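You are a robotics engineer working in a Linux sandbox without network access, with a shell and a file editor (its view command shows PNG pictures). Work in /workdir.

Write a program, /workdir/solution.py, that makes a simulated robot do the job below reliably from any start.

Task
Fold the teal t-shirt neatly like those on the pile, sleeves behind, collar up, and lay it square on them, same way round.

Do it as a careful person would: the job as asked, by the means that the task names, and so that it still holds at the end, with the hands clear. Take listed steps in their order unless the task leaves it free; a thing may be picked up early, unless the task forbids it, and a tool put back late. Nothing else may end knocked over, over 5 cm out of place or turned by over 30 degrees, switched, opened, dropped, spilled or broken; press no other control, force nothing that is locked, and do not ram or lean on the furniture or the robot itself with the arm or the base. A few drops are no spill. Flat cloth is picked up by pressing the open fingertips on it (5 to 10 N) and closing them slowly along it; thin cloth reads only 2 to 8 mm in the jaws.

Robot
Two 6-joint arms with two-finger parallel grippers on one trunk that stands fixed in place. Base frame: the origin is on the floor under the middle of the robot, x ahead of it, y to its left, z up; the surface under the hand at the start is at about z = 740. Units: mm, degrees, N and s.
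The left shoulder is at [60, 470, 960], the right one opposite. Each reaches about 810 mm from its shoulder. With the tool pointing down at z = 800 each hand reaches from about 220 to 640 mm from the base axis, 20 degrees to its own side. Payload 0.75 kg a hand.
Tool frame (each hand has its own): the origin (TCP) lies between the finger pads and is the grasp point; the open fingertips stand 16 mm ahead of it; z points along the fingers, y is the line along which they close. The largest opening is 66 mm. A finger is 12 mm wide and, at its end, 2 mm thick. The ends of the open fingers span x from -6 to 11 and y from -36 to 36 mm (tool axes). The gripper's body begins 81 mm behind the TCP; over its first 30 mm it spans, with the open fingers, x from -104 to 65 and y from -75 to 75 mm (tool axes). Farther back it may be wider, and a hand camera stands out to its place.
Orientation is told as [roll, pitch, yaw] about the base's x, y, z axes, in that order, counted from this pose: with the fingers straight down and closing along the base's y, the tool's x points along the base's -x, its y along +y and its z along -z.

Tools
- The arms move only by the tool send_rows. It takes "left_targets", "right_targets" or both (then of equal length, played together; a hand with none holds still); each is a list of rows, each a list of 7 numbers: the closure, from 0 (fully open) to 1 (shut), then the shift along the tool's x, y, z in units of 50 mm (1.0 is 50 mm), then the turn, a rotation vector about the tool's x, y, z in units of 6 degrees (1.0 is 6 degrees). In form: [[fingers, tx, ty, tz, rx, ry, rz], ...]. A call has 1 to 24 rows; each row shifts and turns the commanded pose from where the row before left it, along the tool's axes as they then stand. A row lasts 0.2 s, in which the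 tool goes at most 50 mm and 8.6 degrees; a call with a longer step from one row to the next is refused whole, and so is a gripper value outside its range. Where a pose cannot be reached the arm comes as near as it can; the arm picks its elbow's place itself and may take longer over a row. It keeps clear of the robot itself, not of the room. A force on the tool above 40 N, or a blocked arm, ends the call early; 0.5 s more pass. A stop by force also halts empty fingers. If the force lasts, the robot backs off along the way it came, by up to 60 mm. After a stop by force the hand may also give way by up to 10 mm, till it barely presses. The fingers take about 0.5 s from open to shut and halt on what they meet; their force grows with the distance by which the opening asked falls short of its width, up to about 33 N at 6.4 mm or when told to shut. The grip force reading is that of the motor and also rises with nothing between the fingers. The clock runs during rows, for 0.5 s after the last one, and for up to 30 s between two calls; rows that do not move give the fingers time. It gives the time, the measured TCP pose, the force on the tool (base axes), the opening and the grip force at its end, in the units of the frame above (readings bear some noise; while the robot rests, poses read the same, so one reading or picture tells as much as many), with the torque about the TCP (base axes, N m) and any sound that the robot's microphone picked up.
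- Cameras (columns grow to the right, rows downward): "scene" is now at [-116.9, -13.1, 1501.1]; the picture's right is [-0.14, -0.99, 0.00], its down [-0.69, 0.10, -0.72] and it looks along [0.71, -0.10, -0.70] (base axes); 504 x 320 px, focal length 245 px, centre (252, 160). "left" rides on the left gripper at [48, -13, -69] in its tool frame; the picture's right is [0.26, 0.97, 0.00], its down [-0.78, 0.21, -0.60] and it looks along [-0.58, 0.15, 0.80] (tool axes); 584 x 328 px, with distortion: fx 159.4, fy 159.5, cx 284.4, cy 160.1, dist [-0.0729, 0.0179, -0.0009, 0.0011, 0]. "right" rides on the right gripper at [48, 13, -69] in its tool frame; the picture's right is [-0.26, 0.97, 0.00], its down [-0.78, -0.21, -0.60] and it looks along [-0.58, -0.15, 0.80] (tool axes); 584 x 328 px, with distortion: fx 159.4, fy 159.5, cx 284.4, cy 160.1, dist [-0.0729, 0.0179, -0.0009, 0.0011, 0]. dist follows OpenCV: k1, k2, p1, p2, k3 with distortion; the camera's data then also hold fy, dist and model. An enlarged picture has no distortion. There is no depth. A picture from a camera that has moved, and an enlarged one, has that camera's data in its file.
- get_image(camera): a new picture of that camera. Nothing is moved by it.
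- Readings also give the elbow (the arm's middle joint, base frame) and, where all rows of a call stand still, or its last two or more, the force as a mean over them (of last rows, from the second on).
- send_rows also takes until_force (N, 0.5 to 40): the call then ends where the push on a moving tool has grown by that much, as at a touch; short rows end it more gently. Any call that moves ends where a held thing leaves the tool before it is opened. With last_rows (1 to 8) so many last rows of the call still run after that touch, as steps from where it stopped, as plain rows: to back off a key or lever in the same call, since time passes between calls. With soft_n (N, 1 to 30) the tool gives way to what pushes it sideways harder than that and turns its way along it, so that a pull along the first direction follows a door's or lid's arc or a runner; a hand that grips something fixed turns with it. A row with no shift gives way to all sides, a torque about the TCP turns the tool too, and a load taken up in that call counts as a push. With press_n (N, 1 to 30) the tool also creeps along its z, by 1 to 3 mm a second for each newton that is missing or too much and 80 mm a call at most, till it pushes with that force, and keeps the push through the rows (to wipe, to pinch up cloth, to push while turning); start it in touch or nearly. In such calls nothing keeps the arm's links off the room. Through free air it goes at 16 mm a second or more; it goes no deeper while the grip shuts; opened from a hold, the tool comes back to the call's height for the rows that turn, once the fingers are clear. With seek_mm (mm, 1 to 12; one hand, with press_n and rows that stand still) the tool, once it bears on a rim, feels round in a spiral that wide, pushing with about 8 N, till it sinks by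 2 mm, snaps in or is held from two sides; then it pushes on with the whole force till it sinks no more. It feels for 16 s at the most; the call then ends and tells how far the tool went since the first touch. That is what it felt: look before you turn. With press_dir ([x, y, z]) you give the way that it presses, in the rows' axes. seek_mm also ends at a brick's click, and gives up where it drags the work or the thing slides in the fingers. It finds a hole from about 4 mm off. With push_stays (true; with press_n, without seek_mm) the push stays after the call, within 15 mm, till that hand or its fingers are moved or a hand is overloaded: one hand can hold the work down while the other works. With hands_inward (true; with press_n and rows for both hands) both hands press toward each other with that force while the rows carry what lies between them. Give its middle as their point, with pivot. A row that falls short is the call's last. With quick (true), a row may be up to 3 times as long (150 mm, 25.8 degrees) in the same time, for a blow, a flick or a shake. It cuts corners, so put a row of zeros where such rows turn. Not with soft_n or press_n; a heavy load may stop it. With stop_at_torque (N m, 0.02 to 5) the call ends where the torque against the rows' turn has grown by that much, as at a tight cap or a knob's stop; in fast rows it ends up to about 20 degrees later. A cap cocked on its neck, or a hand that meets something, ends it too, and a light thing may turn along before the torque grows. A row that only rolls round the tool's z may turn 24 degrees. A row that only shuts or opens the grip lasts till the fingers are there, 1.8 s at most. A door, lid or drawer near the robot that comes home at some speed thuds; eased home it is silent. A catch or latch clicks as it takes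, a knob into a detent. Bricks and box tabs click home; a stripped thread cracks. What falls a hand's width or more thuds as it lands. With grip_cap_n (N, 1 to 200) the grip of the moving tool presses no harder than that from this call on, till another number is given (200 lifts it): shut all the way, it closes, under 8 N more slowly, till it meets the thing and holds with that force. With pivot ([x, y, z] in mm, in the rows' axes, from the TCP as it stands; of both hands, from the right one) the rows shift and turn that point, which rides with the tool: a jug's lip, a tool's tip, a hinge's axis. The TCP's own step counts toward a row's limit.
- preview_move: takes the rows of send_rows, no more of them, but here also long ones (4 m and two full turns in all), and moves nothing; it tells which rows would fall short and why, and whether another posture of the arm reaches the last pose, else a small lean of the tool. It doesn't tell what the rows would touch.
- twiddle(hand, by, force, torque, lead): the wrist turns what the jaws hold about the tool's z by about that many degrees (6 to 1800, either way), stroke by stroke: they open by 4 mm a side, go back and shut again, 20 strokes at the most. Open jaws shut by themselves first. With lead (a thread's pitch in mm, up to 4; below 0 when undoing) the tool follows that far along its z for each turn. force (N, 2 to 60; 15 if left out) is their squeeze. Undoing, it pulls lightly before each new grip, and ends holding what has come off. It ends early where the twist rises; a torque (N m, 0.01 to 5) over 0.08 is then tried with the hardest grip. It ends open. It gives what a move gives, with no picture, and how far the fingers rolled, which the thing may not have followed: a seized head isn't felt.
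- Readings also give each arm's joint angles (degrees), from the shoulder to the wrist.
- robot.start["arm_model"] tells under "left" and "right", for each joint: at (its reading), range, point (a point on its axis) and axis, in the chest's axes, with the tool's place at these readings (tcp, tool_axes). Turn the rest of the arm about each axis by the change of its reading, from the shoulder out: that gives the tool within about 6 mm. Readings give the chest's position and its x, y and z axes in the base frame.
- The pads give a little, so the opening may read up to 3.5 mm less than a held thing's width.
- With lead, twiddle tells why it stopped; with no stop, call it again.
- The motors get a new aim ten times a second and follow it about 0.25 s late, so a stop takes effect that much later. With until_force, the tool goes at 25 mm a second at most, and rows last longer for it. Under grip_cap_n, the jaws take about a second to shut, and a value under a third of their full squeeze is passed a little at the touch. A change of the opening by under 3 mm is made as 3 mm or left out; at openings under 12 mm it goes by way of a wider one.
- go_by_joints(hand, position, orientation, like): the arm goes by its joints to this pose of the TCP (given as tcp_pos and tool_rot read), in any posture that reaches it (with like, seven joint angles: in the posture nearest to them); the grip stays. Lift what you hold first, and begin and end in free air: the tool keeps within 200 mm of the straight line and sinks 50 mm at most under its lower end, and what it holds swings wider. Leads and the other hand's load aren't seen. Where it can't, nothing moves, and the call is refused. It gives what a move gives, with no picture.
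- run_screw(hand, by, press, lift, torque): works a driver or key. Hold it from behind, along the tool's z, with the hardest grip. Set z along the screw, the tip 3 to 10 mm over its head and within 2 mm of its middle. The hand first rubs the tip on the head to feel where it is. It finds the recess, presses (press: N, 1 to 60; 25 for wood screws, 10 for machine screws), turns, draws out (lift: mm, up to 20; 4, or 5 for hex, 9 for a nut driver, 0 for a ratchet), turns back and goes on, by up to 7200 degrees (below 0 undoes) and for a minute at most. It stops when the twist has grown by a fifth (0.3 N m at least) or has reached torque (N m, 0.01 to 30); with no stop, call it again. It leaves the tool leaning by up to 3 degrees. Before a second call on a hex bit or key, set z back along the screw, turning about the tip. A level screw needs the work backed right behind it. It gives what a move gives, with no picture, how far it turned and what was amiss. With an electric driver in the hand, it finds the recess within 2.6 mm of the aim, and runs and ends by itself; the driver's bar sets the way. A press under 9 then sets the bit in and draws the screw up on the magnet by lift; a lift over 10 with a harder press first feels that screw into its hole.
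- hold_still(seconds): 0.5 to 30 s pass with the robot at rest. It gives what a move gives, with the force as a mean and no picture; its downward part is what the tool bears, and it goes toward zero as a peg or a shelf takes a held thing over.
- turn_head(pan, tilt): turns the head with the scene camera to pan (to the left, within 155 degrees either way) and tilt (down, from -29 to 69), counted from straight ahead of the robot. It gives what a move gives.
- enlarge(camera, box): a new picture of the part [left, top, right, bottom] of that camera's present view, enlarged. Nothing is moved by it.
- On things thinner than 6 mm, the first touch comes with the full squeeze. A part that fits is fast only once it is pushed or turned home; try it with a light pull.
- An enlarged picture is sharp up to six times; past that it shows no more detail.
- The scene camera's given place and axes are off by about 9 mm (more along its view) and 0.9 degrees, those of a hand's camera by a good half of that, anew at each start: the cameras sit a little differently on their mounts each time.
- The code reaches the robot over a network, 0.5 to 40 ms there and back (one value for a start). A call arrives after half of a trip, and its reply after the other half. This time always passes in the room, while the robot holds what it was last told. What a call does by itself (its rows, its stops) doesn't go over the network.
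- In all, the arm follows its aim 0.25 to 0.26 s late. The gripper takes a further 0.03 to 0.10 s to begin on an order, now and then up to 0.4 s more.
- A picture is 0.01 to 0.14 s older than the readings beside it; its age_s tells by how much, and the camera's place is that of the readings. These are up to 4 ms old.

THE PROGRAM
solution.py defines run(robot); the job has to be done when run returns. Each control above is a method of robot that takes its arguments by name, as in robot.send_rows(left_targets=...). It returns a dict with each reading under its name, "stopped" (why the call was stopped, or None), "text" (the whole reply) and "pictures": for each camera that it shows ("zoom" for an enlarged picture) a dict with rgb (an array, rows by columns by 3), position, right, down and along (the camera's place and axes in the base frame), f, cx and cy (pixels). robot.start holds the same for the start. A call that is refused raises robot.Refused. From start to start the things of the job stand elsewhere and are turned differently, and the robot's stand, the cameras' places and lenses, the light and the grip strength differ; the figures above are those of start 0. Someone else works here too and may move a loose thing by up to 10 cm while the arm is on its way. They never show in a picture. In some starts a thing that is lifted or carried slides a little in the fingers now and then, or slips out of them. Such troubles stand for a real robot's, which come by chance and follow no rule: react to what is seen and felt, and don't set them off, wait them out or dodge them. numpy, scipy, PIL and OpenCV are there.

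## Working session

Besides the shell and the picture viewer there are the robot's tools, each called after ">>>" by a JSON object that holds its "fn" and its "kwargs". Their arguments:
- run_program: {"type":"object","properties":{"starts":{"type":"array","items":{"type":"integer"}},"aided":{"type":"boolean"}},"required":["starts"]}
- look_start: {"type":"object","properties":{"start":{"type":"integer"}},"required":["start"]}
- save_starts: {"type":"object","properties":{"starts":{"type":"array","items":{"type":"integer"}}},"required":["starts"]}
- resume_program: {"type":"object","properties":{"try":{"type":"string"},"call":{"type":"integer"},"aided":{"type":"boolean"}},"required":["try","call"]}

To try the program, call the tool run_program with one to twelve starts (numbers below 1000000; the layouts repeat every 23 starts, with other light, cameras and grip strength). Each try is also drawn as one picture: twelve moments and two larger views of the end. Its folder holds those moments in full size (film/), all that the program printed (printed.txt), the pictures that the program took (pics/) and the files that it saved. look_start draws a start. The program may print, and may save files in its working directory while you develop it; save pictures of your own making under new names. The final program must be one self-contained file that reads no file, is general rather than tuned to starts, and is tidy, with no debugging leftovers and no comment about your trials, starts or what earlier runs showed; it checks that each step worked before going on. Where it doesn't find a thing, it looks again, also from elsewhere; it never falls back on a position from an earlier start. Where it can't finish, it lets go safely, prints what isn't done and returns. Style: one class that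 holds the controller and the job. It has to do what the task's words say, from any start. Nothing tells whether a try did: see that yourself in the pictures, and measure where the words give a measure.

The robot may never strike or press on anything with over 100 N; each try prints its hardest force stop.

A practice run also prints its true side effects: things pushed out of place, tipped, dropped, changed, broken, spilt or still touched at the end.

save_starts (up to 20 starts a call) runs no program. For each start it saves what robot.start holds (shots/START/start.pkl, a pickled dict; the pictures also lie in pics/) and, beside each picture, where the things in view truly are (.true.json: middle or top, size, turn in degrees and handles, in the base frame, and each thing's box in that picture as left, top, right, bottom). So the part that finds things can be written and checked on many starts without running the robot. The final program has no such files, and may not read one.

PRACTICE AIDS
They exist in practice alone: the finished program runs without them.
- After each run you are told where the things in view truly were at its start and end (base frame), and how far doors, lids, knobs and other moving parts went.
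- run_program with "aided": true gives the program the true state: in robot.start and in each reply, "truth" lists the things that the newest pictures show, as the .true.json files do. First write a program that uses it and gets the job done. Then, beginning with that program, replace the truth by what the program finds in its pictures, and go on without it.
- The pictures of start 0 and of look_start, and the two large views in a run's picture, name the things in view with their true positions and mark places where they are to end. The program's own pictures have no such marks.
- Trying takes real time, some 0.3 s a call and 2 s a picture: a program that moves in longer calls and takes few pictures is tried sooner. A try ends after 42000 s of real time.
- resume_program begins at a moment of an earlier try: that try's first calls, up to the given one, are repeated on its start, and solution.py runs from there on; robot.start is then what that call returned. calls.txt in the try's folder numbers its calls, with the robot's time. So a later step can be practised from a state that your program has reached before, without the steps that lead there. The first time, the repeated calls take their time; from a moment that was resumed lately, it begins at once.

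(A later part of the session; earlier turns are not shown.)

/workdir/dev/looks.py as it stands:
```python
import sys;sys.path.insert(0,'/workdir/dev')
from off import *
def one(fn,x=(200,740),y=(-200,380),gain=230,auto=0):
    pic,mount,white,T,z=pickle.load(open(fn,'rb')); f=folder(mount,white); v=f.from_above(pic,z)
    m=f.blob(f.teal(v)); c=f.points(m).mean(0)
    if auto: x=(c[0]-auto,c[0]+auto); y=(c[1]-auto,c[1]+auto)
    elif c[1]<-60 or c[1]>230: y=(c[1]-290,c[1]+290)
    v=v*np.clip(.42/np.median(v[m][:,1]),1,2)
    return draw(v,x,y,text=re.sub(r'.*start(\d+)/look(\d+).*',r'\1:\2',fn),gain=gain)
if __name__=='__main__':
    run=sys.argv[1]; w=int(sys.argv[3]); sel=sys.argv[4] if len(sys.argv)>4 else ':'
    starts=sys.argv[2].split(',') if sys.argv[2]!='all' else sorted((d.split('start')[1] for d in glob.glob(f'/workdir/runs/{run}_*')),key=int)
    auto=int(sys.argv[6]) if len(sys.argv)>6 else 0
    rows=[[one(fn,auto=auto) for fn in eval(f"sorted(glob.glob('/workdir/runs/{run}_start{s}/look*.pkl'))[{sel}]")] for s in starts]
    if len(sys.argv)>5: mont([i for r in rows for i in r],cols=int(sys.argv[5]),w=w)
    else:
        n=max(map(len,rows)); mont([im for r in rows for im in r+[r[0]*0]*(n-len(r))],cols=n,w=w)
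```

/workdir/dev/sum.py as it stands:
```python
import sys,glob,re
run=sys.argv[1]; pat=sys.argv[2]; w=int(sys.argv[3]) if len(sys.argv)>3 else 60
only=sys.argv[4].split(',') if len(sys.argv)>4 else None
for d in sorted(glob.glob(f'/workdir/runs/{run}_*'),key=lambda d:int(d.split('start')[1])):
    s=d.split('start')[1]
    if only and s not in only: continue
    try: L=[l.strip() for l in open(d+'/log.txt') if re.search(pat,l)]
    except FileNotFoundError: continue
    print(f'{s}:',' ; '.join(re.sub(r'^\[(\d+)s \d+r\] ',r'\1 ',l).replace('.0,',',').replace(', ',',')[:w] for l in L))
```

View /workdir/pics/b1.png

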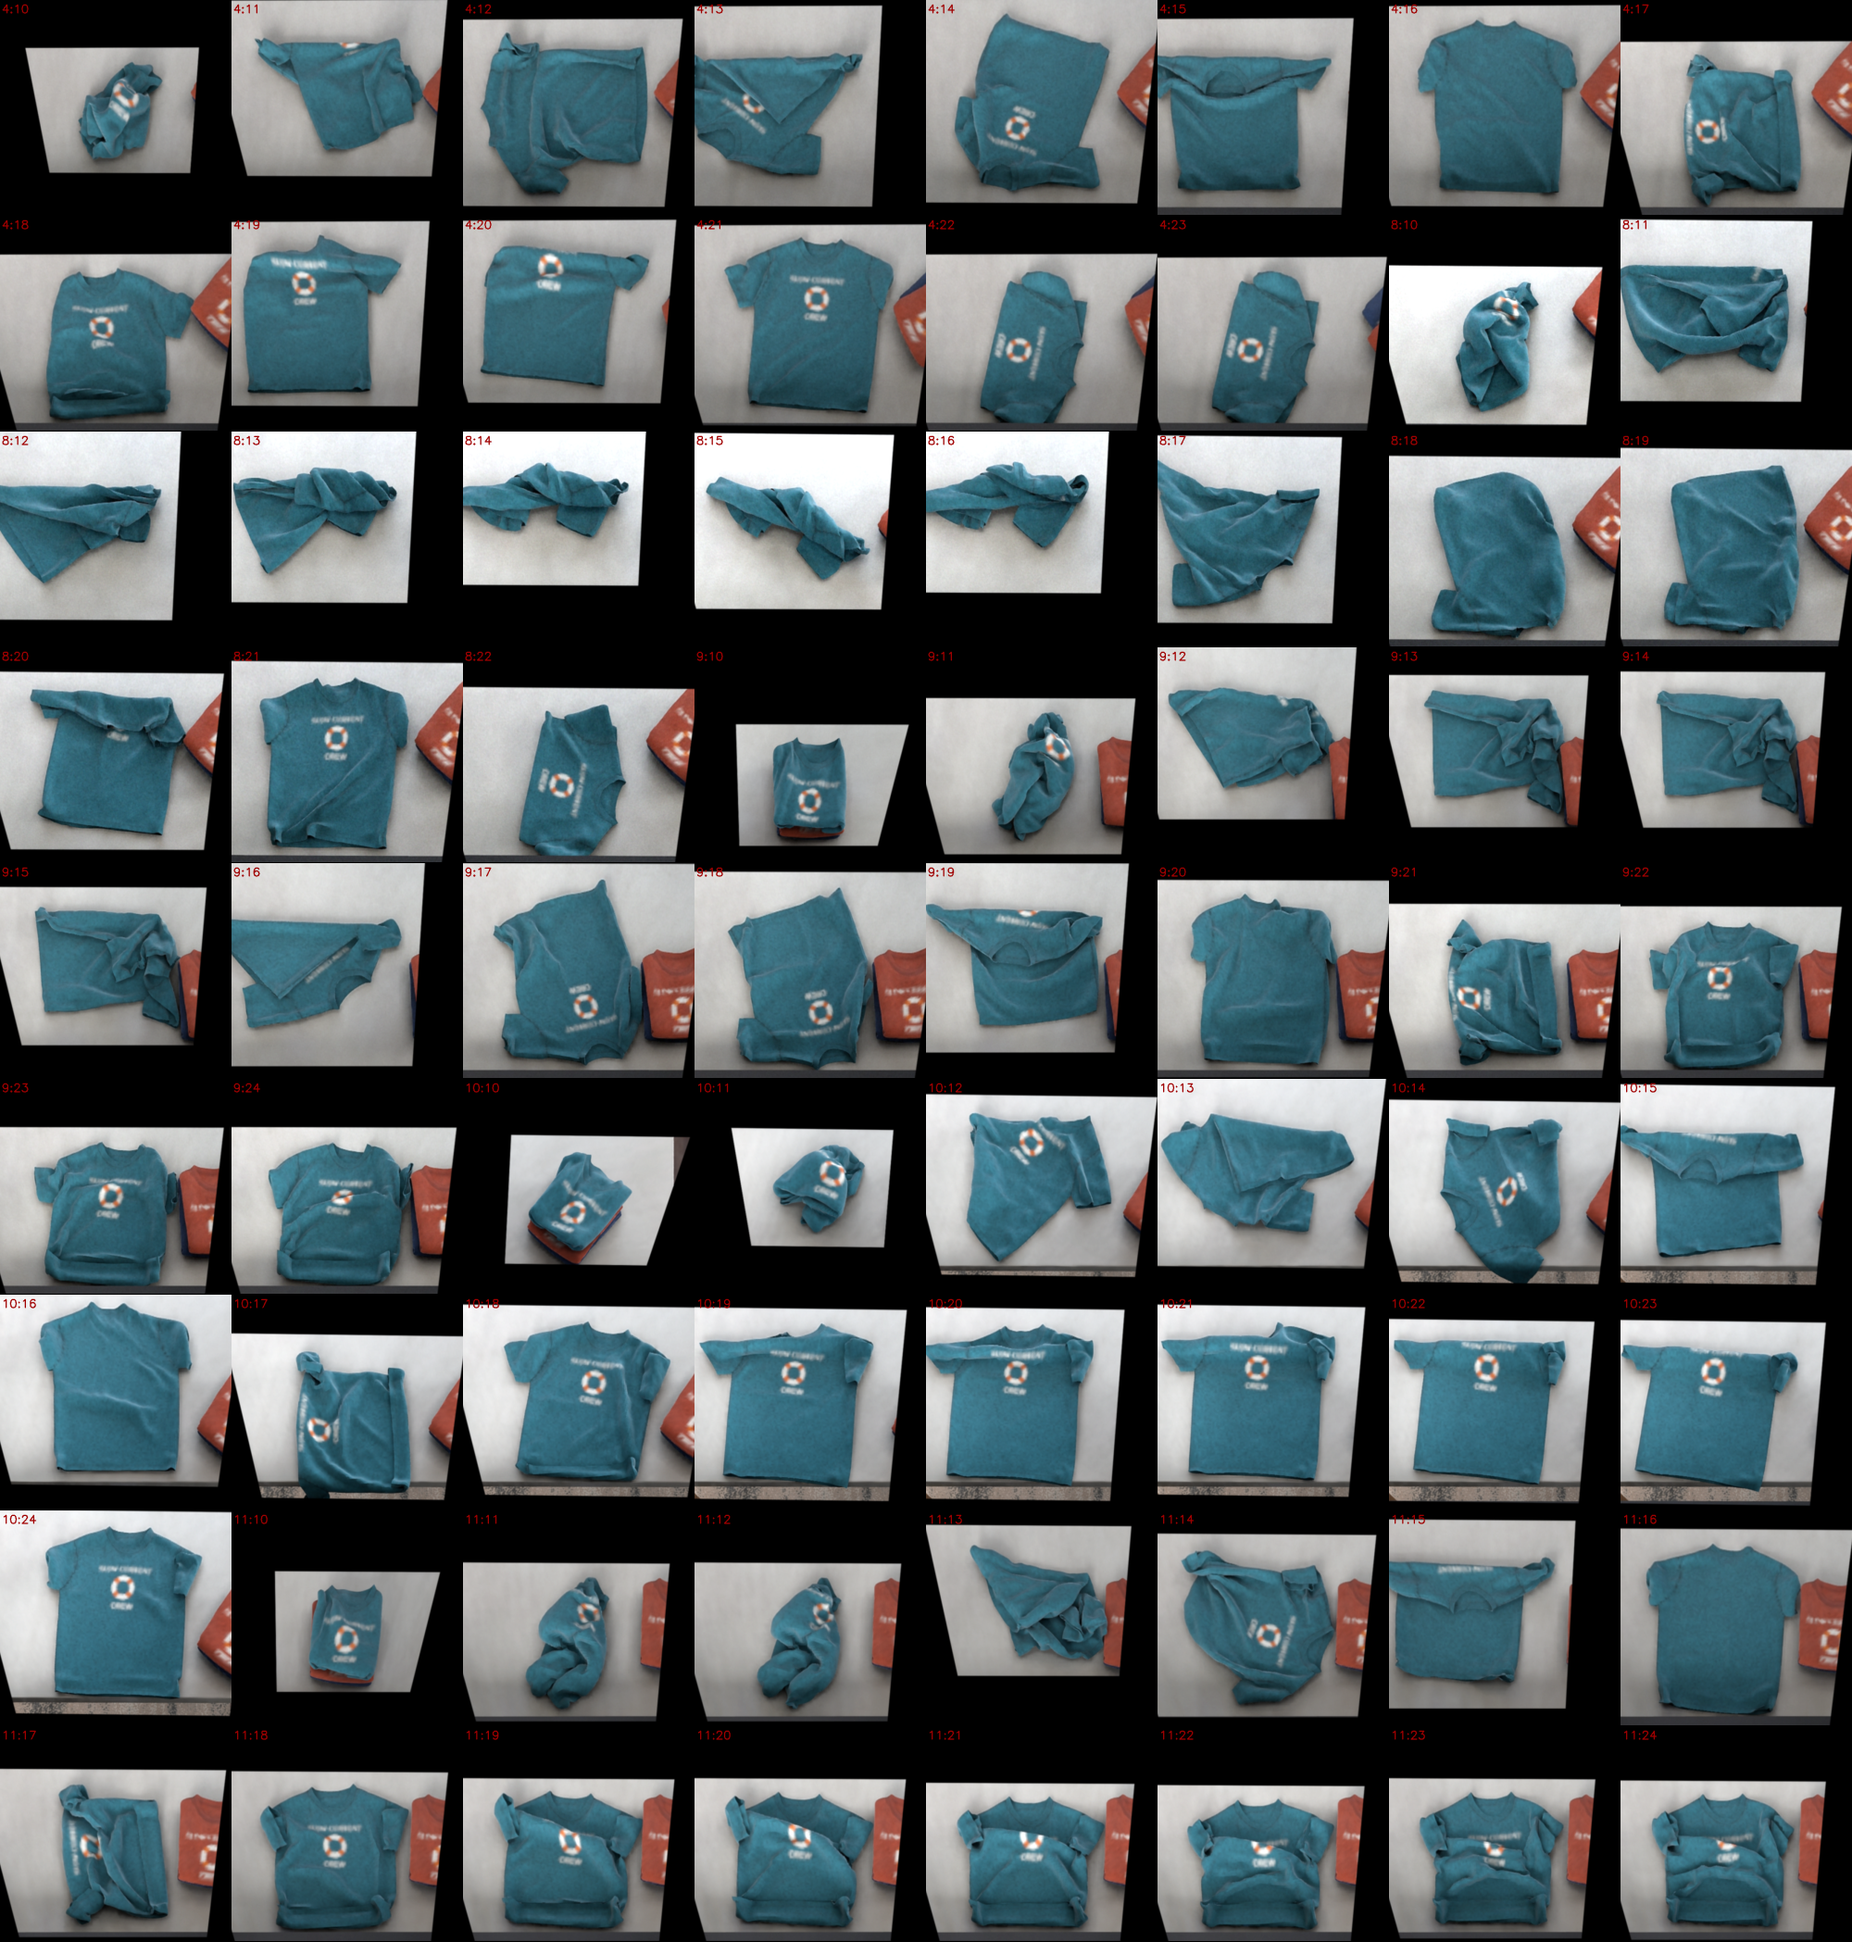

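```bash
cd /workdir; python3 dev/looks.py 037 17,33,6,15,19,24 240 9: 8 && cp pics/a.png pics/b1.png
```

```text
(no output)
```

View /workdir/pics/b1.png

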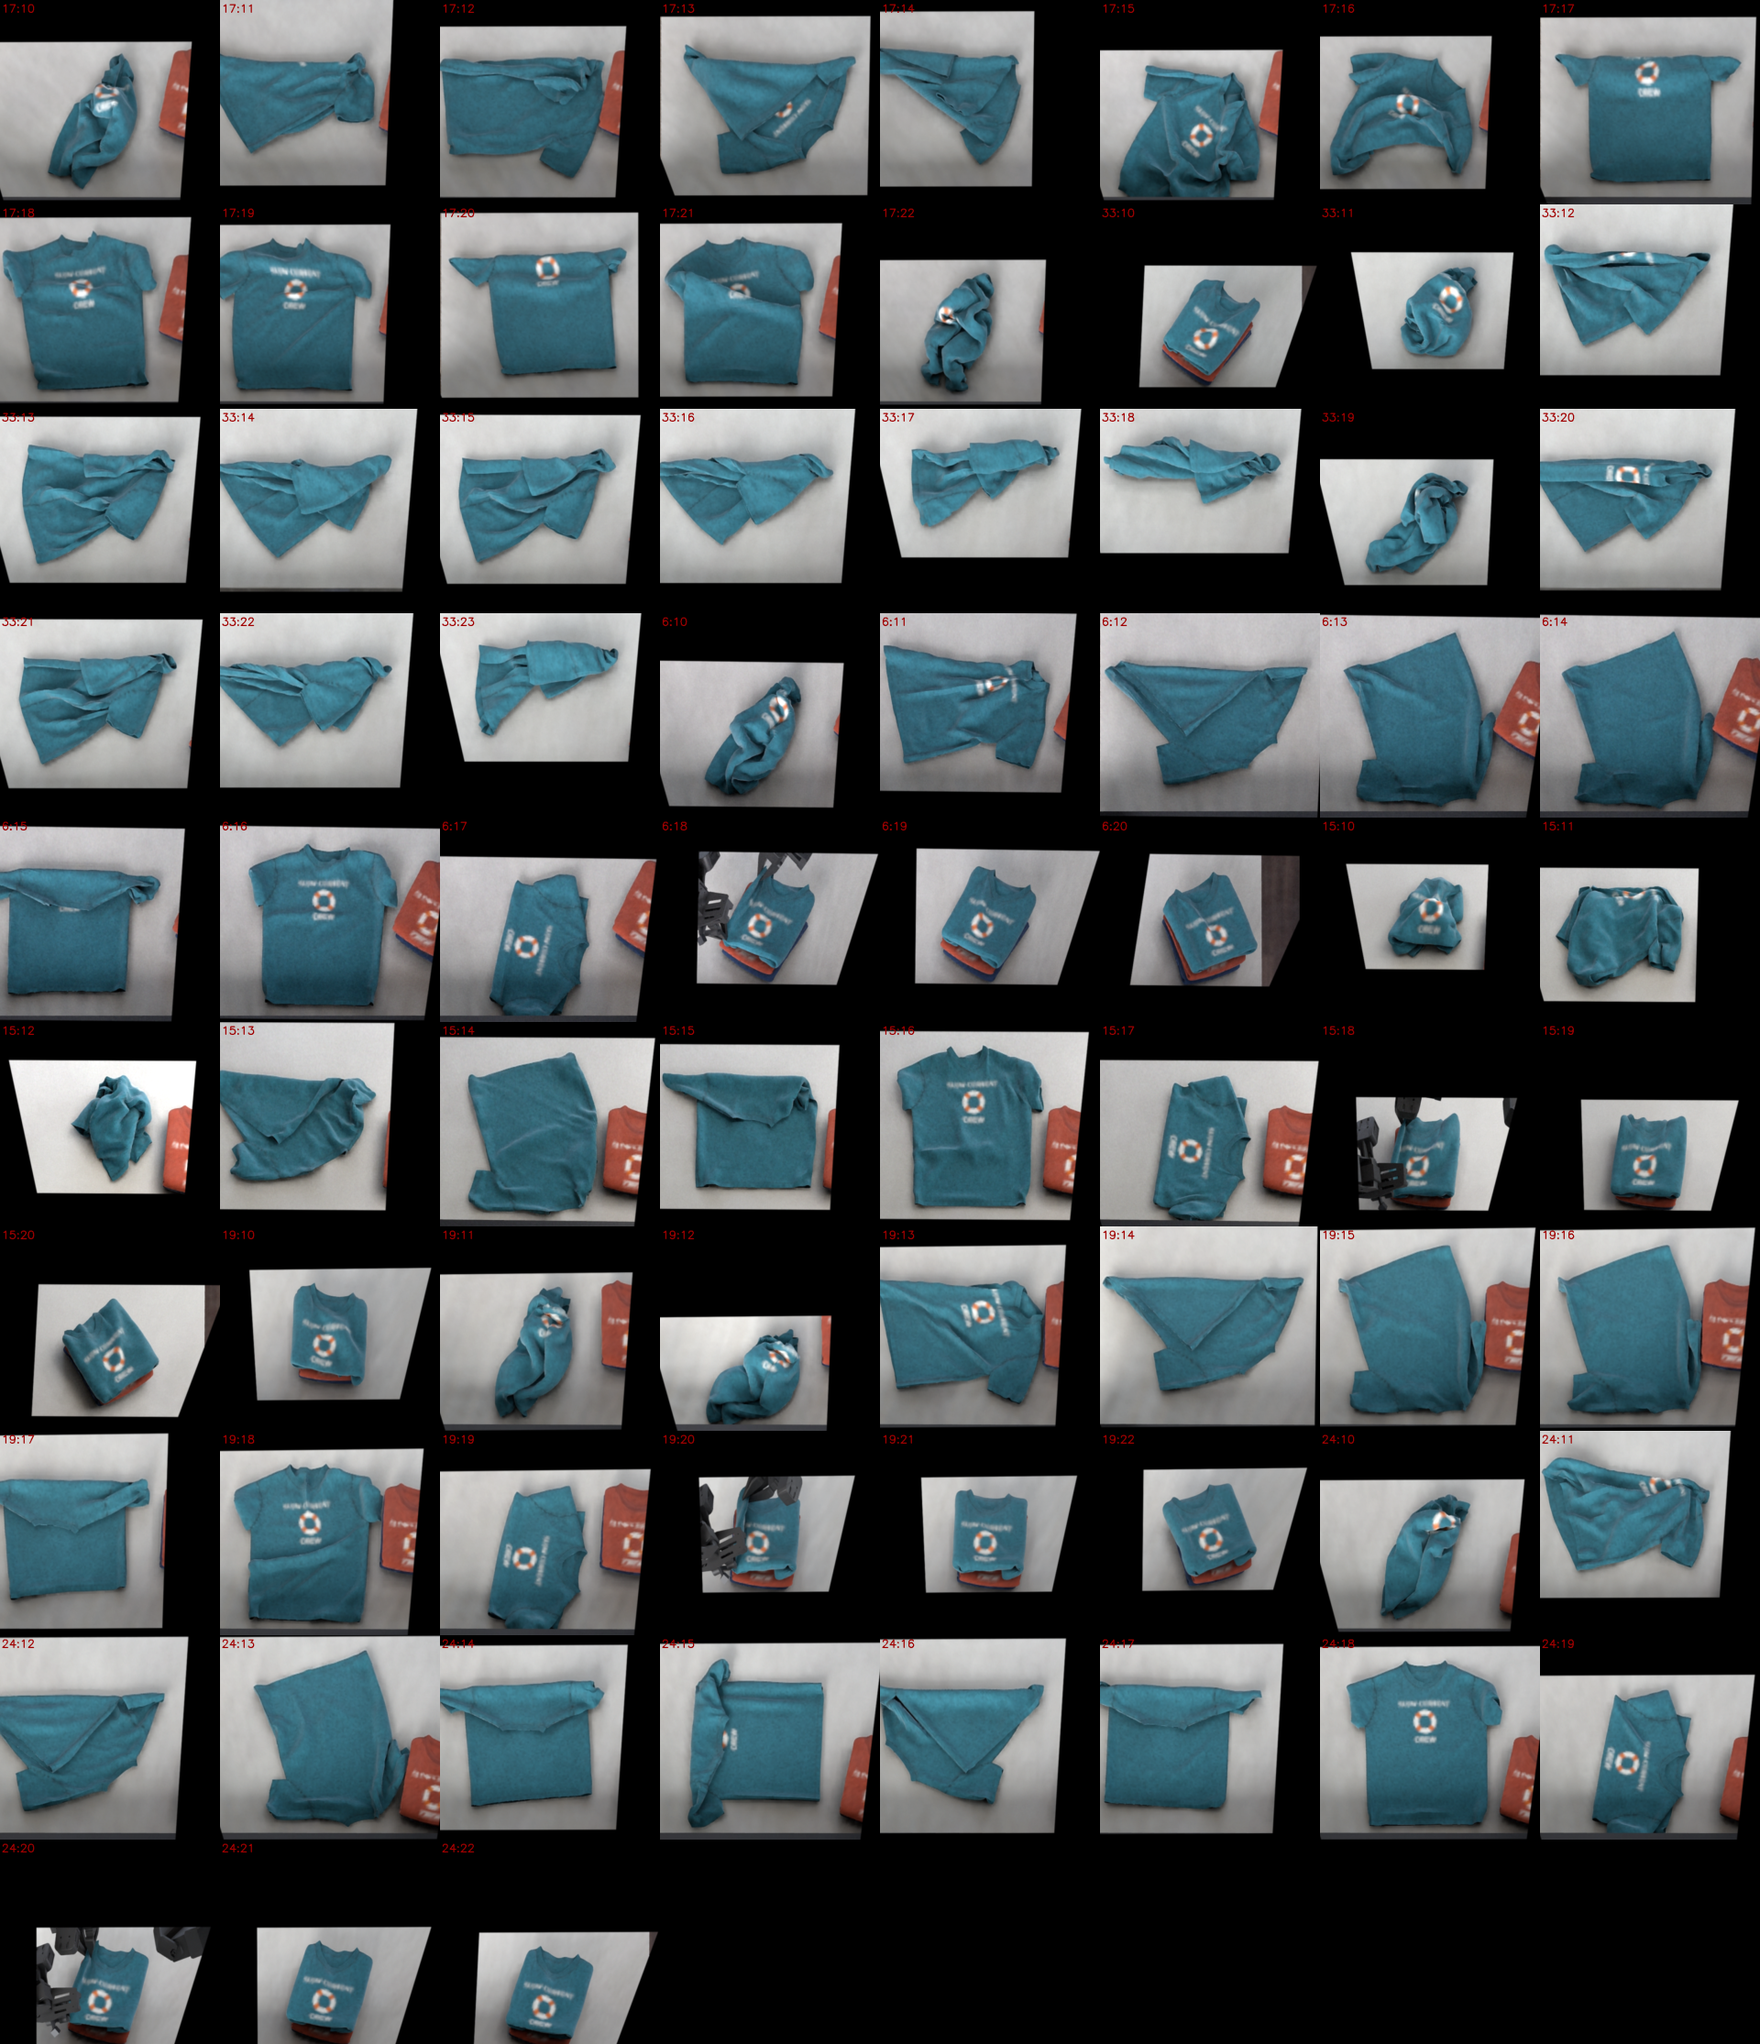

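```bash
cd /workdir; for r in 027 028 029 030 031 032 033 034 035 036 037; do echo $r $(ls -d runs/${r}_* | wc -l) $(cat runs/${r}_*/log.txt | grep -c '] pinch ') ; grep -H 'STOP' runs/${r}_*/log.txt | grep -v 'as much as was asked' | grep -v 'out of reach' | cut -c1-170; done 2>/dev/null | head -70; tail -75 runs/037_start4/log.txt | cut -c1-260
```

```text
027 12 325
runs/027_start13/log.txt:[726s 7603r] STOP stopped in row 5 (right hand): the held thing left the tool; the commanded pose is now the measured one []
runs/027_start16/log.txt:[328s 3707r] STOP stopped in row 3 (right hand): the force on the tool passed its limit at 40 N (the readings are from after the []
runs/027_start5/log.txt:[1624s 16274r] STOP stopped in row 3 (right hand): the held thing left the tool; the commanded pose is now the measured one []
028 1 0
029 1 0
030 12 61
runs/030_start13/log.txt:[72s 897r] STOP stopped in row 4 (right hand): the held thing left the tool; the commanded pose is now the measured one []
031 12 56
032 12 0
033 12 54
034 12 59
runs/034_start1/log.txt:[116s 885r] STOP stopped in row 5 (right hand): the force on the tool passed its limit at 42 N (the readings are from after the []
035 12 49
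036 12 50
runs/036_start24/log.txt:[114s 1876r] STOP stopped in row 4 (right hand): the force on the tool passed its limit at 45 N (the readings are from after the []
037 12 191
runs/037_start15/log.txt:[259s 4303r] STOP stopped in row 3 (right hand): the held thing left the tool; the commanded pose is now the measured one []
runs/037_start17/log.txt:[548s 8458r] STOP stopped in row 4 (left hand): the held thing left the tool; the commanded pose is now the measured one []
runs/037_start33/log.txt:[435s 7064r] STOP stopped in row 3 (left hand): the held thing left the tool; the commanded pose is now the measured one []
[495s 8001r] taut 177.9
[497s 8058r] STOP stopped in row 3 (left hand): the force on the tool changed by as much as was asked; the commanded pose now li []
[497s 8058r] carried | l [374, 262, 1167] err [0, 0, 0] F [-3, -2, -4] w 4.7 g 22 | r [362, -110, 1166] err [0, 0, 0] F [-2, 0, -4] w 4.0 g 33
[497s 8058r] taut 186.3
[499s 8106r] STOP stopped in row 3 (right hand): the force on the tool changed by as much as was asked; the commanded pose now l []
[499s 8106r] carried | l [370, 266, 1162] err [0, 0, 0] F [-3, -3, -4] w 4.7 g 22 | r [354, -111, 1161] err [0, 0, 0] F [0, 3, -1] w 4.0 g 33
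[499s 8106r] taut 188.5
[500s 8148r] carried | l [196, 304, 1122] err [-4, -1, -16] F [1, -4, 1] w 4.7 g 22 | r [180, -66, 1122] err [-20, 0, -16] F [1, 4, 1] w 4.0 g 33
[504s 8247r] carried | l [628, 301, 750] err [-10, 2, -17] F [-4, -1, 3] w 4.7 g 22 | r [609, -61, 749] err [-29, 0, -17] F [-5, -2, 3] w 4.0 g 34
[512s 8301r] look 20 area 106150 print 3965 {'centre': [530.0, 157.0, 747.0], 'corners': [[348.0, 337.0, 744.0], [313.0, 27.0, 742.0], [624.0, -85.0, 746.0], [632.0, 299.0, 756.0]], 'top_z': 771.0, 'own_corners': [[348.0, 337.0, 744.0], [315.0, 35.0, 748.0], [
[512s 8301r] fit [522.7, 163.5, -5.9, -194.8] mean 0.800000011920929 [0, 0, 0, 5, 0, 0, 0, 0, 0, 0, 0] [-2, -1, 1, 2, 1, 1, 0, -1, -1, 1, 0] [1, 2]
[512s 8301r] fit [542.5, 157.4, -7.0, -215.2] mean 10.699999809265137 [-8, 1, 12, 21, 16, 12, 14, 21, 15, 6, -1] [2, 2, 3, 3, 1, 1, -1, -3, -3, -2, -3] [63, 33, 6, 8, 4, 1, -2, 65, 35, 5, -2, 1, 4, 5]
[512s 8303r] pile [462.3, -242.1] -65.0 [220.7, 187.8] None None
[512s 8303r] shake hem {'left': array([347., 332.]), 'right': array([313.,  27.])} 2
[512s 8303r] pinch [359.0, 313.0, -6.1, 0.0] [330.0, 41.0, -6.1, 0.0]
[518s 8314r] near | l [359, 313, 747] err [-1, 1, 0] F [1, 0, 1] w 45.6 g 0 | r [329, 40, 740] err [-2, -3, -7] F [0, 0, 1] w 45.9 g 0
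[519s 8337r] pressed | l [360, 313, 744] err [0, 1, 2] F [-4, 2, 18] w 45.3 g 0 | r [331, 42, 738] err [0, -1, 2] F [-2, -3, 8] w 45.6 g 0
[520s 8372r] pinched | l [359, 308, 743] err [0, -4, 2] F [1, -1, 11] w 3.4 g 32 | r [331, 44, 738] err [0, 2, 3] F [-2, -2, 8] w 3.7 g 34
[521s 8409r] eased | l [358, 309, 743] err [-2, -3, -1] F [2, -3, 4] w 3.4 g 33 | r [331, 44, 738] err [0, 1, -1] F [-1, -2, 4] w 3.7 g 33
[524s 8471r] carried | l [376, 214, 1175] err [-4, -4, -6] F [-3, 0, -4] w 3.4 g 33 | r [379, -52, 1161] err [-1, 9, -20] F [2, 5, 4] w 3.4 g 33
[525s 8492r] carried | l [375, 216, 1172] err [-5, -12, -3] F [2, -5, 2] w 3.4 g 33 | r [376, -58, 1166] err [-4, 13, -22] F [2, 6, 1] w 3.4 g 33
[525s 8492r] taut 149.0
[527s 8542r] carried | l [687, 213, 1165] err [-5, -13, -15] F [-1, -3, 0] w 3.4 g 33 | r [686, -56, 1175] err [-6, 10, -9] F [-4, 1, -1] w 3.4 g 33
[532s 8643r] carried | l [274, 217, 759] err [-1, -3, -6] F [2, -4, 1] w 3.4 g 33 | r [271, -59, 757] err [-4, 1, -2] F [2, 5, 0] w 3.4 g 33
[540s 8681r] look 21 area 135052 print 5480 {'centre': [480.0, 80.0, 745.0], 'corners': [[267.0, 244.0, 742.0], [245.0, -53.0, 751.0], [613.0, -110.0, 752.0], [604.0, 296.0, 752.0]], 'top_z': 768.0, 'own_corners': [[267.0, 244.0, 742.0], [245.0, -53.0, 751.0],
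[540s 8681r] fit [539.9, 68.7, -4.7, -286.6] mean 1.5 [0, 0, 0, -5, 0, 0, 0, -1, 0, 0, 0] [4, 3, 4, 3, -1, -2, -2, -2, -2, -1, 3] [1, 2]
[540s 8681r] fit [546.1, 70.1, -4.7, -291.9] mean 2.700000047683716 [-1, -1, 1, -4, -4, 0, 2, 1, 1, 1, 3] [3, 3, 3, 2, -2, -2, -2, -3, -2, -2, 3] [7, 2, 2, 2, 3, 3, 4, 8, 6, 4, 3, 2, 2, 1]
[540s 8681r] pinch [484.5, 210.6, -94.7, 0.0] [462.0, -61.4, 85.3, 0.0]
[545s 8694r] near | l [483, 213, 744] err [-2, 5, -3] F [-2, 1, 4] w 46.2 g 0 | r [461, -65, 741] err [-1, -7, -6] F [-4, -5, 4] w 46.2 g 0
[546s 8717r] pressed | l [484, 213, 743] err [-2, 5, 2] F [-3, 1, 10] w 46.2 g 0 | r [463, -63, 741] err [0, -5, 2] F [-4, -4, 7] w 46.2 g 0
[548s 8747r] pinched | l [485, 211, 743] err [-1, 4, 3] F [-2, 2, 9] w 4.0 g 12 | r [464, -62, 740] err [2, -3, 2] F [-2, -3, 7] w 3.1 g 33
[549s 8775r] eased | l [485, 211, 743] err [-1, 4, -1] F [1, 1, 6] w 4.0 g 12 | r [463, -63, 740] err [1, -4, -2] F [-2, -3, 4] w 3.1 g 33
[551s 8823r] carried | l [465, 179, 1022] err [0, 3, -9] F [-5, 3, -3] w 3.7 g 11 | r [374, -75, 1011] err [-1, 0, -21] F [0, 1, -2] w 3.4 g 33
[552s 8847r] STOP stopped in row 2 (left hand): the force on the tool changed by as much as was asked; the commanded pose now li []
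[552s 8847r] carried | l [469, 186, 1010] err [0, 0, 0] F [-4, 3, -3] w 3.7 g 11 | r [366, -86, 1024] err [0, 0, 0] F [-4, -4, -2] w 3.1 g 32
[552s 8847r] taut 145.4
[556s 8910r] carried | l [494, -130, 1012] err [2, 2, -24] F [-4, 4, 0] w 3.7 g 10 | r [210, -80, 1012] err [-2, 2, -10] F [0, -1, 0] w 3.1 g 33
[560s 8983r] carried | l [543, 165, 748] err [-2, -3, -28] F [5, -4, 0] w 3.7 g 10 | r [270, 221, 758] err [5, 3, -4] F [1, 0, 1] w 3.1 g 33
[564s 9054r] STOP  ['left hand out of reach, approached as far as the arm can: row 5 (row 5: joint 6 at its end (1 is at the shoulder); short by 28.0 mm and 9.0 degrees)']
[569s 9060r] look 22 area 73956 print 5388 {'centre': [393.0, 114.0, 747.0], 'corners': [[253.0, 241.0, 755.0], [216.0, 61.0, 745.0], [527.0, -25.0, 742.0], [598.0, 127.0, 747.0]], 'top_z': 775.0, 'own_corners': [[527.0, -25.0, 742.0], [216.0, 61.0, 745.0], [2
[569s 9060r] fit [406.0, 132.4, -103.5, -79.8] mean 1.100000023841858 [0, 0, -1, -4, 0, 0, 0, -3, 0, 0, 0] [1, 1, 1, 0, -1, -1, -1, -1, -1, 0, 2] [1, -5]
[569s 9060r] fit [345.0, 133.9, 165.1, -232.0] mean 33.599998474121094 [36, 15, 12, 9, -6, -11, -2, 12, 12, 10, 18] [47, 25, 16, -8, -23, -25, -22, -1, 21, 22, 36] [84, 62, 50, 46, 42, 37, 30, 91, 73, 62, 61, 59, 60, 61]
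[569s 9062r] pile [462.3, -242.1] -65.0 [220.7, 187.8] None None
[569s 9063r] push [522.4, -158.8] [469.6, -174.5] 207.2 217.1 [417.0, -273.3] -52.9
[575s 9068r] near | l [300, 639, 1028] err [0, -1, -6] F [2, 1, 0] w 27.6 g 0 | r [565, -138, 763] err [4, -3, 15] F [-6, -4, 19] w 66.0 g 0
[576s 9069r] pressed | l [300, 639, 1028] err [0, -1, -6] F [1, 1, 0] w 27.6 g 0 | r [563, -140, 762] err [2, -5, 2] F [0, -1, 9] w 66.0 g 0
[578s 9072r] pushing | l [300, 639, 1028] err [0, -1, -6] F [1, 0, 0] w 27.6 g 0 | r [513, -163, 760] err [3, -6, -2] F [8, 5, 4] w 66.0 g 0
[579s 9075r] pushing | l [300, 639, 1028] err [0, -1, -6] F [1, 1, 2] w 27.6 g 0 | r [464, -175, 765] err [1, -3, 5] F [0, 0, 0] w 66.0 g 0
[580s 9076r] pushing | l [300, 639, 1028] err [0, -1, -6] F [2, 1, 0] w 27.6 g 0 | r [463, -176, 764] err [-1, -2, -1] F [0, 0, 1] w 66.0 g 0
[580s 9076r] pushed | l [300, 639, 1028] err [0, -1, -6] F [2, 1, 0] w 27.6 g 0 | r [463, -176, 764] err [-1, -2, -1] F [0, 0, 1] w 66.0 g 0
[585s 9082r] pile [421.8, -270.6] -47.9 [221.1, 183.5] None None
[590s 9088r] look 23 area 73897 print 5509 {'centre': [393.0, 114.0, 747.0], 'corners': [[253.0, 241.0, 755.0], [216.0, 61.0, 745.0], [527.0, -25.0, 742.0], [598.0, 127.0, 747.0]], 'top_z': 775.0, 'own_corners': [[527.0, -25.0, 742.0], [216.0, 61.0, 745.0], [2
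[590s 9088r] push [318.4, -215.9] [343.5, -275.3] -45.5 -33.5 [463.8, -313.7] -33.5
[595s 9092r] near | l [300, 640, 1028] err [0, 0, -6] F [1, 2, 1] w 27.6 g 0 | r [291, -191, 749] err [-1, -3, -2] F [-1, -1, 2] w 66.0 g 0
[597s 9095r] pressed | l [300, 640, 1028] err [0, 0, -6] F [2, 2, 1] w 27.6 g 0 | r [292, -191, 743] err [-2, -2, 2] F [-4, -3, 9] w 65.4 g 0
[599s 9097r] pushing | l [300, 640, 1028] err [0, 0, -6] F [2, 1, 0] w 27.6 g 0 | r [322, -226, 743] err [-7, 4, 1] F [0, 2, -1] w 66.0 g 0
[601s 9101r] pushing | l [300, 640, 1028] err [0, 0, -6] F [1, 1, 1] w 27.6 g 0 | r [347, -272, 744] err [-8, 10, 0] F [-2, 4, 3] w 66.0 g 0
[602s 9102r] pushing | l [300, 640, 1028] err [0, 0, -6] F [1, 1, 1] w 27.6 g 0 | r [348, -278, 744] err [-7, 10, 0] F [-1, 6, 2] w 66.0 g 0
[602s 9102r] pushed | l [300, 640, 1028] err [0, 0, -6] F [1, 1, 1] w 27.6 g 0 | r [348, -278, 744] err [-7, 10, 0] F [-1, 6, 2] w 66.0 g 0
[606s 9109r] pile [466.4, -308.3] -35.8 [222.3, 184.4] None None
[606s 9109r] push [478.2, -206.5] [468.3, -214.4] 236.6 239.0 [455.7, -325.2] -31.0
[611s 9114r] near | l [299, 639, 1028] err [-1, -1, -6] F [1, 0, 0] w 27.6 g 0 | r [503, -172, 761] err [-3, 1, 10] F [-10, -5, 17] w 65.4 g 0
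[612s 9115r] pressed | l [299, 639, 1028] err [-1, -1, -6] F [2, 0, 1] w 27.6 g 0 | r [502, -171, 761] err [-4, -1, 2] F [-8, -5, 9] w 65.7 g 0
[614s 9119r] pushing | l [299, 639, 1028] err [-1, -1, -6] F [1, 1, 1] w 27.6 g 0 | r [467, -214, 762] err [-3, 3, 1] F [5, 6, 3] w 66.0 g 0
[615s 9120r] pushing | l [299, 639, 1028] err [-1, -1, -6] F [2, 0, 0] w 27.6 g 0 | r [464, -217, 762] err [-5, 4, 0] F [5, 5, 3] w 66.0 g 0
[615s 9120r] pushed | l [299, 639, 1028] err [-1, -1, -6] F [2, 0, 0] w 27.6 g 0 | r [464, -217, 762] err [-5, 4, 0] F [5, 5, 3] w 66.0 g 0
[620s 9127r] pile [443.9, -349.9] -33.0 [222.0, 186.5] {'centre': [445.0, -357.0, 771.0], 'yaw': -121.0} None
[620s 9127r] push [443.0, -455.7] [466.8, -426.5] 59.4 66.6 [457.0, -311.7] -23.4
[624s 9130r] near | l [299, 639, 1028] err [-1, -1, -6] F [2, 1, 0] w 27.6 g 0 | r [422, -488, 750] err [-3, 0, -2] F [0, 0, 1] w 66.0 g 0
[626s 9133r] pressed | l [299, 639, 1028] err [-1, -1, -6] F [0, 1, 0] w 27.6 g 0 | r [423, -488, 744] err [-3, -1, 2] F [-7, -2, 11] w 65.1 g 0
[628s 9135r] pushing | l [299, 639, 1028] err [-1, -1, -6] F [0, 0, 0] w 27.6 g 0 | r [450, -441, 746] err [-6, -1, 2] F [-2, 0, 1] w 66.0 g 0
[629s 9137r] pushing | l [299, 639, 1028] err [-1, -1, -6] F [0, 1, 1] w 27.6 g 0 | r [469, -424, 744] err [-7, -3, -1] F [-3, 0, 2] w 66.0 g 0
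[630s 9139r] pushing | l [299, 639, 1028] err [-1, -1, -6] F [1, 1, 0] w 27.6 g 0 | r [469, -424, 744] err [-7, -5, 0] F [-3, -1, 2] w 66.0 g 0
[630s 9139r] pushed | l [299, 639, 1028] err [-1, -1, -6] F [1, 1, 0] w 27.6 g 0 | r [469, -424, 744] err [-7, -5, 0] F [-3, -1, 2] w 66.0 g 0
[634s 9145r] pile [459.1, -314.5] -22.0 [221.2, 178.6] None None
```

```bash
cd /workdir; ls runs/037_start4 | head -60 | tr '\n' ' '; ls runs/037_start4/film; ls runs/037_start4/pics | tail -30 | tr '\n' ' '; python3 dev/sum.py 037 '\] (pile|push) ' 70 4 | tr ';' '\n' | uniq -f2
```

```text
calls.txt film film.png log.txt look01.pkl look02.pkl look03.pkl look04.pkl look05.pkl look06.pkl look07.pkl look08.pkl look09.pkl look10.pkl look11.pkl look12.pkl look13.pkl look14.pkl look15.pkl look16.pkl look17.pkl look18.pkl look19.pkl look20.pkl look21.pkl look22.pkl look23.pkl pics printed.txt solution.py 00_0s.png
01_60s.png
02_117s.png
03_196s.png
04_262s.png
05_342s.png
06_400s.png
07_481s.png
08_512s.png
09_569s.png
10_590s.png
11_634s.png
389_zoom.json 389_zoom.png 405_scene.json 405_scene.png 406_zoom.json 406_zoom.png 407_scene.json 407_scene.png 408_zoom.json 408_zoom.png 418_scene.json 418_scene.png 419_zoom.json 419_zoom.png 425_scene.json 425_scene.png 426_zoom.json 426_zoom.png 437_scene.json 437_scene.png 438_zoom.json 438_zoom.png 447_scene.json 447_scene.png 448_zoom.json 448_zoom.png 459_scene.json 459_scene.png 460_zoom.json 460_zoom.png 4: 17 pile [448,-314.1] -19.2 [220.4,178.1] {'centre': [453,-315,771.0],' 
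 17 pile [448.1,-314.5] -18.8 [220.8,177.7] {'centre': [453,-315,771.0] 
 105 pile [448.1,-314.5] -18.8 [220.8,177.7] {'centre': [453,-315,771.0 
 105 push [379.7,-386.3] [403.8,-267.1] 69.0 47.0 [500.5,-218.5] -43.0 
 122 pile [504.9,-223.7] -42.5 [220.2,184.0] None None 
 122 pile [504.9,-223.5] -42.5 [220.5,183.7] None None 
 140 pile [504.9,-223.5] -42.5 [220.5,183.7] {'centre': [510,-224,771.0 
 196 pile [505,-223.6] -42.5 [220.2,183.8] None None 
 230 pile [505,-223.4] -42.5 [220.5,184.0] None None 
 262 pile [504.9,-223.7] -42.5 [220.2,184.0] None None 
 322 pile [504.8,-223.6] -42.5 [220.4,184.0] None None 
 350 pile [505.1,-223.0] -42.9 [220.1,184.3] None None 
 378 pile [505,-223.4] -42.5 [220.5,184.0] None None 
 480 pile [462.1,-242.3] -64.7 [220.9,187.9] None None 
 512 pile [462.3,-242.1] -65.0 [220.7,187.8] None None 
 569 push [522.4,-158.8] [469.6,-174.5] 207.2 217.1 [417,-273.3] -52.9 
 585 pile [421.8,-270.6] -47.9 [221.1,183.5] None None 
 590 push [318.4,-215.9] [343.5,-275.3] -45.5 -33.5 [463.8,-313.7] -33. 
 606 pile [466.4,-308.3] -35.8 [222.3,184.4] None None 
 606 push [478.2,-206.5] [468.3,-214.4] 236.6 239.0 [455.7,-325.2] -31. 
 620 pile [443.9,-349.9] -33.0 [222,186.5] {'centre': [445,-357,771.0], 
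 620 push [443,-455.7] [466.8,-426.5] 59.4 66.6 [457,-311.7] -23.4 
 634 pile [459.1,-314.5] -22.0 [221.2,178.6] None None
```

```bash
cd /workdir; python3 - <<'E'
import cv2,glob,numpy as np
fs=sorted(glob.glob('runs/037_start4/film/*.png'))
ims=[cv2.imread(f) for f in (fs[6],fs[7],fs[9],fs[11])]
print(ims[0].shape)
a=np.vstack([np.hstack(ims[:2]),np.hstack(ims[2:])]); cv2.imwrite('pics/a.png',a)
E
awk -F's ' '{t=substr($1,2)+0; if (t>=400 && t<=452) print}' runs/037_start4/log.txt | cut -c1-220
```

```text
(400, 640, 3)
[402s 6443r] carried | l [539, -35, 755] err [-7, -1, -20] F [-11, 4, 6] w 2.5 g 33 | r [265, -42, 752] err [11, -7, -28] F [7, 4, -1] w 3.4 g 33
[411s 6527r] look 17 area 83367 print 3848 {'centre': [407.0, 96.0, 752.0], 'corners': [[585.0, 207.0, 743.0], [228.0, 176.0, 764.0], [256.0, -61.0, 755.0], [545.0, -46.0, 747.0]], 'top_z': 793.0, 'own_corners': [[274.0,
[411s 6527r] pinch [275.0, -34.0, -89.6, 0.0] [543.0, -32.0, 75.4, 24.0]
[416s 6546r] near | l [274, -34, 747] err [-1, 0, 0] F [0, -1, 7] w 45.6 g 0 | r [542, -35, 745] err [-2, -6, -8] F [-5, -4, 5] w 46.5 g 0
[417s 6576r] pressed | l [275, -35, 747] err [-1, -1, 2] F [-1, 1, 8] w 45.6 g 0 | r [544, -32, 745] err [-1, -7, 2] F [-3, -2, 6] w 46.5 g 1
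[418s 6610r] pinched | l [284, -34, 748] err [9, 0, 4] F [2, 0, 8] w 7.8 g 5 | r [540, -27, 745] err [-4, 2, 3] F [2, 2, 10] w 3.4 g 33
[419s 6642r] eased | l [284, -34, 748] err [8, 0, 0] F [2, -3, 8] w 7.8 g 4 | r [539, -28, 745] err [-5, 1, 0] F [1, 0, 7] w 3.4 g 33
[424s 6761r] carried | l [378, 230, 1173] err [-2, -9, -7] F [-3, -1, -4] w 4.3 g 31 | r [378, -29, 1162] err [-2, 9, -18] F [1, 3, -1] w 3.1 g 33
[425s 6789r] STOP stopped in row 1 (left hand): the force on the tool changed by as much as was asked; the commanded pose now li []
[425s 6789r] carried | l [375, 229, 1169] err [0, 0, 0] F [-2, 0, -4] w 4.3 g 31 | r [371, -26, 1163] err [0, 0, 0] F [2, 5, 2] w 3.1 g 33
[425s 6789r] taut 127.7
[427s 6822r] STOP stopped in row 2 (left hand): the force on the tool changed by as much as was asked; the commanded pose now li []
[427s 6822r] carried | l [371, 227, 1164] err [0, 0, 0] F [-4, -1, -4] w 4.3 g 31 | r [365, -30, 1162] err [0, 0, 0] F [-3, 0, -4] w 3.1 g 33
[427s 6822r] taut 128.9
[428s 6850r] carried | l [370, 232, 1158] err [-10, -15, -21] F [4, -9, 2] w 4.3 g 31 | r [361, -39, 1153] err [-19, 11, -29] F [2, 10, 1] w 3.1 g 33
[428s 6850r] taut 149.0
[431s 6908r] carried | l [663, 235, 1171] err [-14, -13, -21] F [-2, -3, -1] w 4.0 g 31 | r [654, -32, 1172] err [-24, 13, -26] F [-4, 0, -1] w 2.8 g 33
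[436s 7023r] carried | l [275, 235, 761] err [0, -7, -10] F [1, -6, 0] w 4.0 g 31 | r [266, -33, 759] err [-9, 5, -16] F [1, 7, 0] w 3.1 g 32
[441s 7106r] STOP  ['left hand out of reach, approached as far as the arm can: row 6 (row 6: joint 6 at its end (1 is at the shoulder); short by 21.0 mm and 8.0 degrees)']
[446s 7112r] look 18 area 106833 print 5026 {'centre': [407.0, 109.0, 747.0], 'corners': [[231.0, 252.0, 751.0], [244.0, -33.0, 754.0], [527.0, -108.0, 745.0], [581.0, 218.0, 746.0]], 'top_z': 773.0, 'own_corners': [[273
[446s 7112r] fit [463.9, 114.1, 5.0, -227.8] mean 2.200000047683716 [0, 0, 0, -2, 0, 0, 0, 0, 0, 0, 15] [4, -2, 1, 0, 0, -1, -2, -1, -2, 0, 6] [5, 13]
[446s 7112r] fit [470.7, 118.9, 4.0, -234.9] mean 8.100000381469727 [3, 2, 2, 1, 3, 7, 8, 3, 0, 4, 20] [2, 2, 3, 2, 0, 0, -2, -3, -3, -2, 6] [53, 24, 5, 7, 3, 3, 7, 49, 24, 10, 3, 12, 9, 8]
[446s 7114r] pile [505.0, -223.4] -42.5 [220.5, 184.0] None None
[446s 7114r] shake tips {'left': array([508., 244.]), 'right': array([ 527., -104.])} 2
[446s 7114r] pinch [503.0, 228.0, -86.7, 0.0] [521.0, -84.0, -266.7, 9.0]
[451s 7150r] near | l [503, 228, 747] err [-1, 1, 0] F [-1, -2, 7] w 46.2 g 1 | r [516, -81, 741] err [-9, 1, -8] F [-5, -2, 4] w 45.9 g 0
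[452s 7182r] pressed | l [503, 227, 746] err [-1, 0, 2] F [-2, 1, 10] w 46.2 g 0 | r [518, -80, 741] err [-8, 1, 2] F [-4, -2, 8] w 46.2 g 1
```

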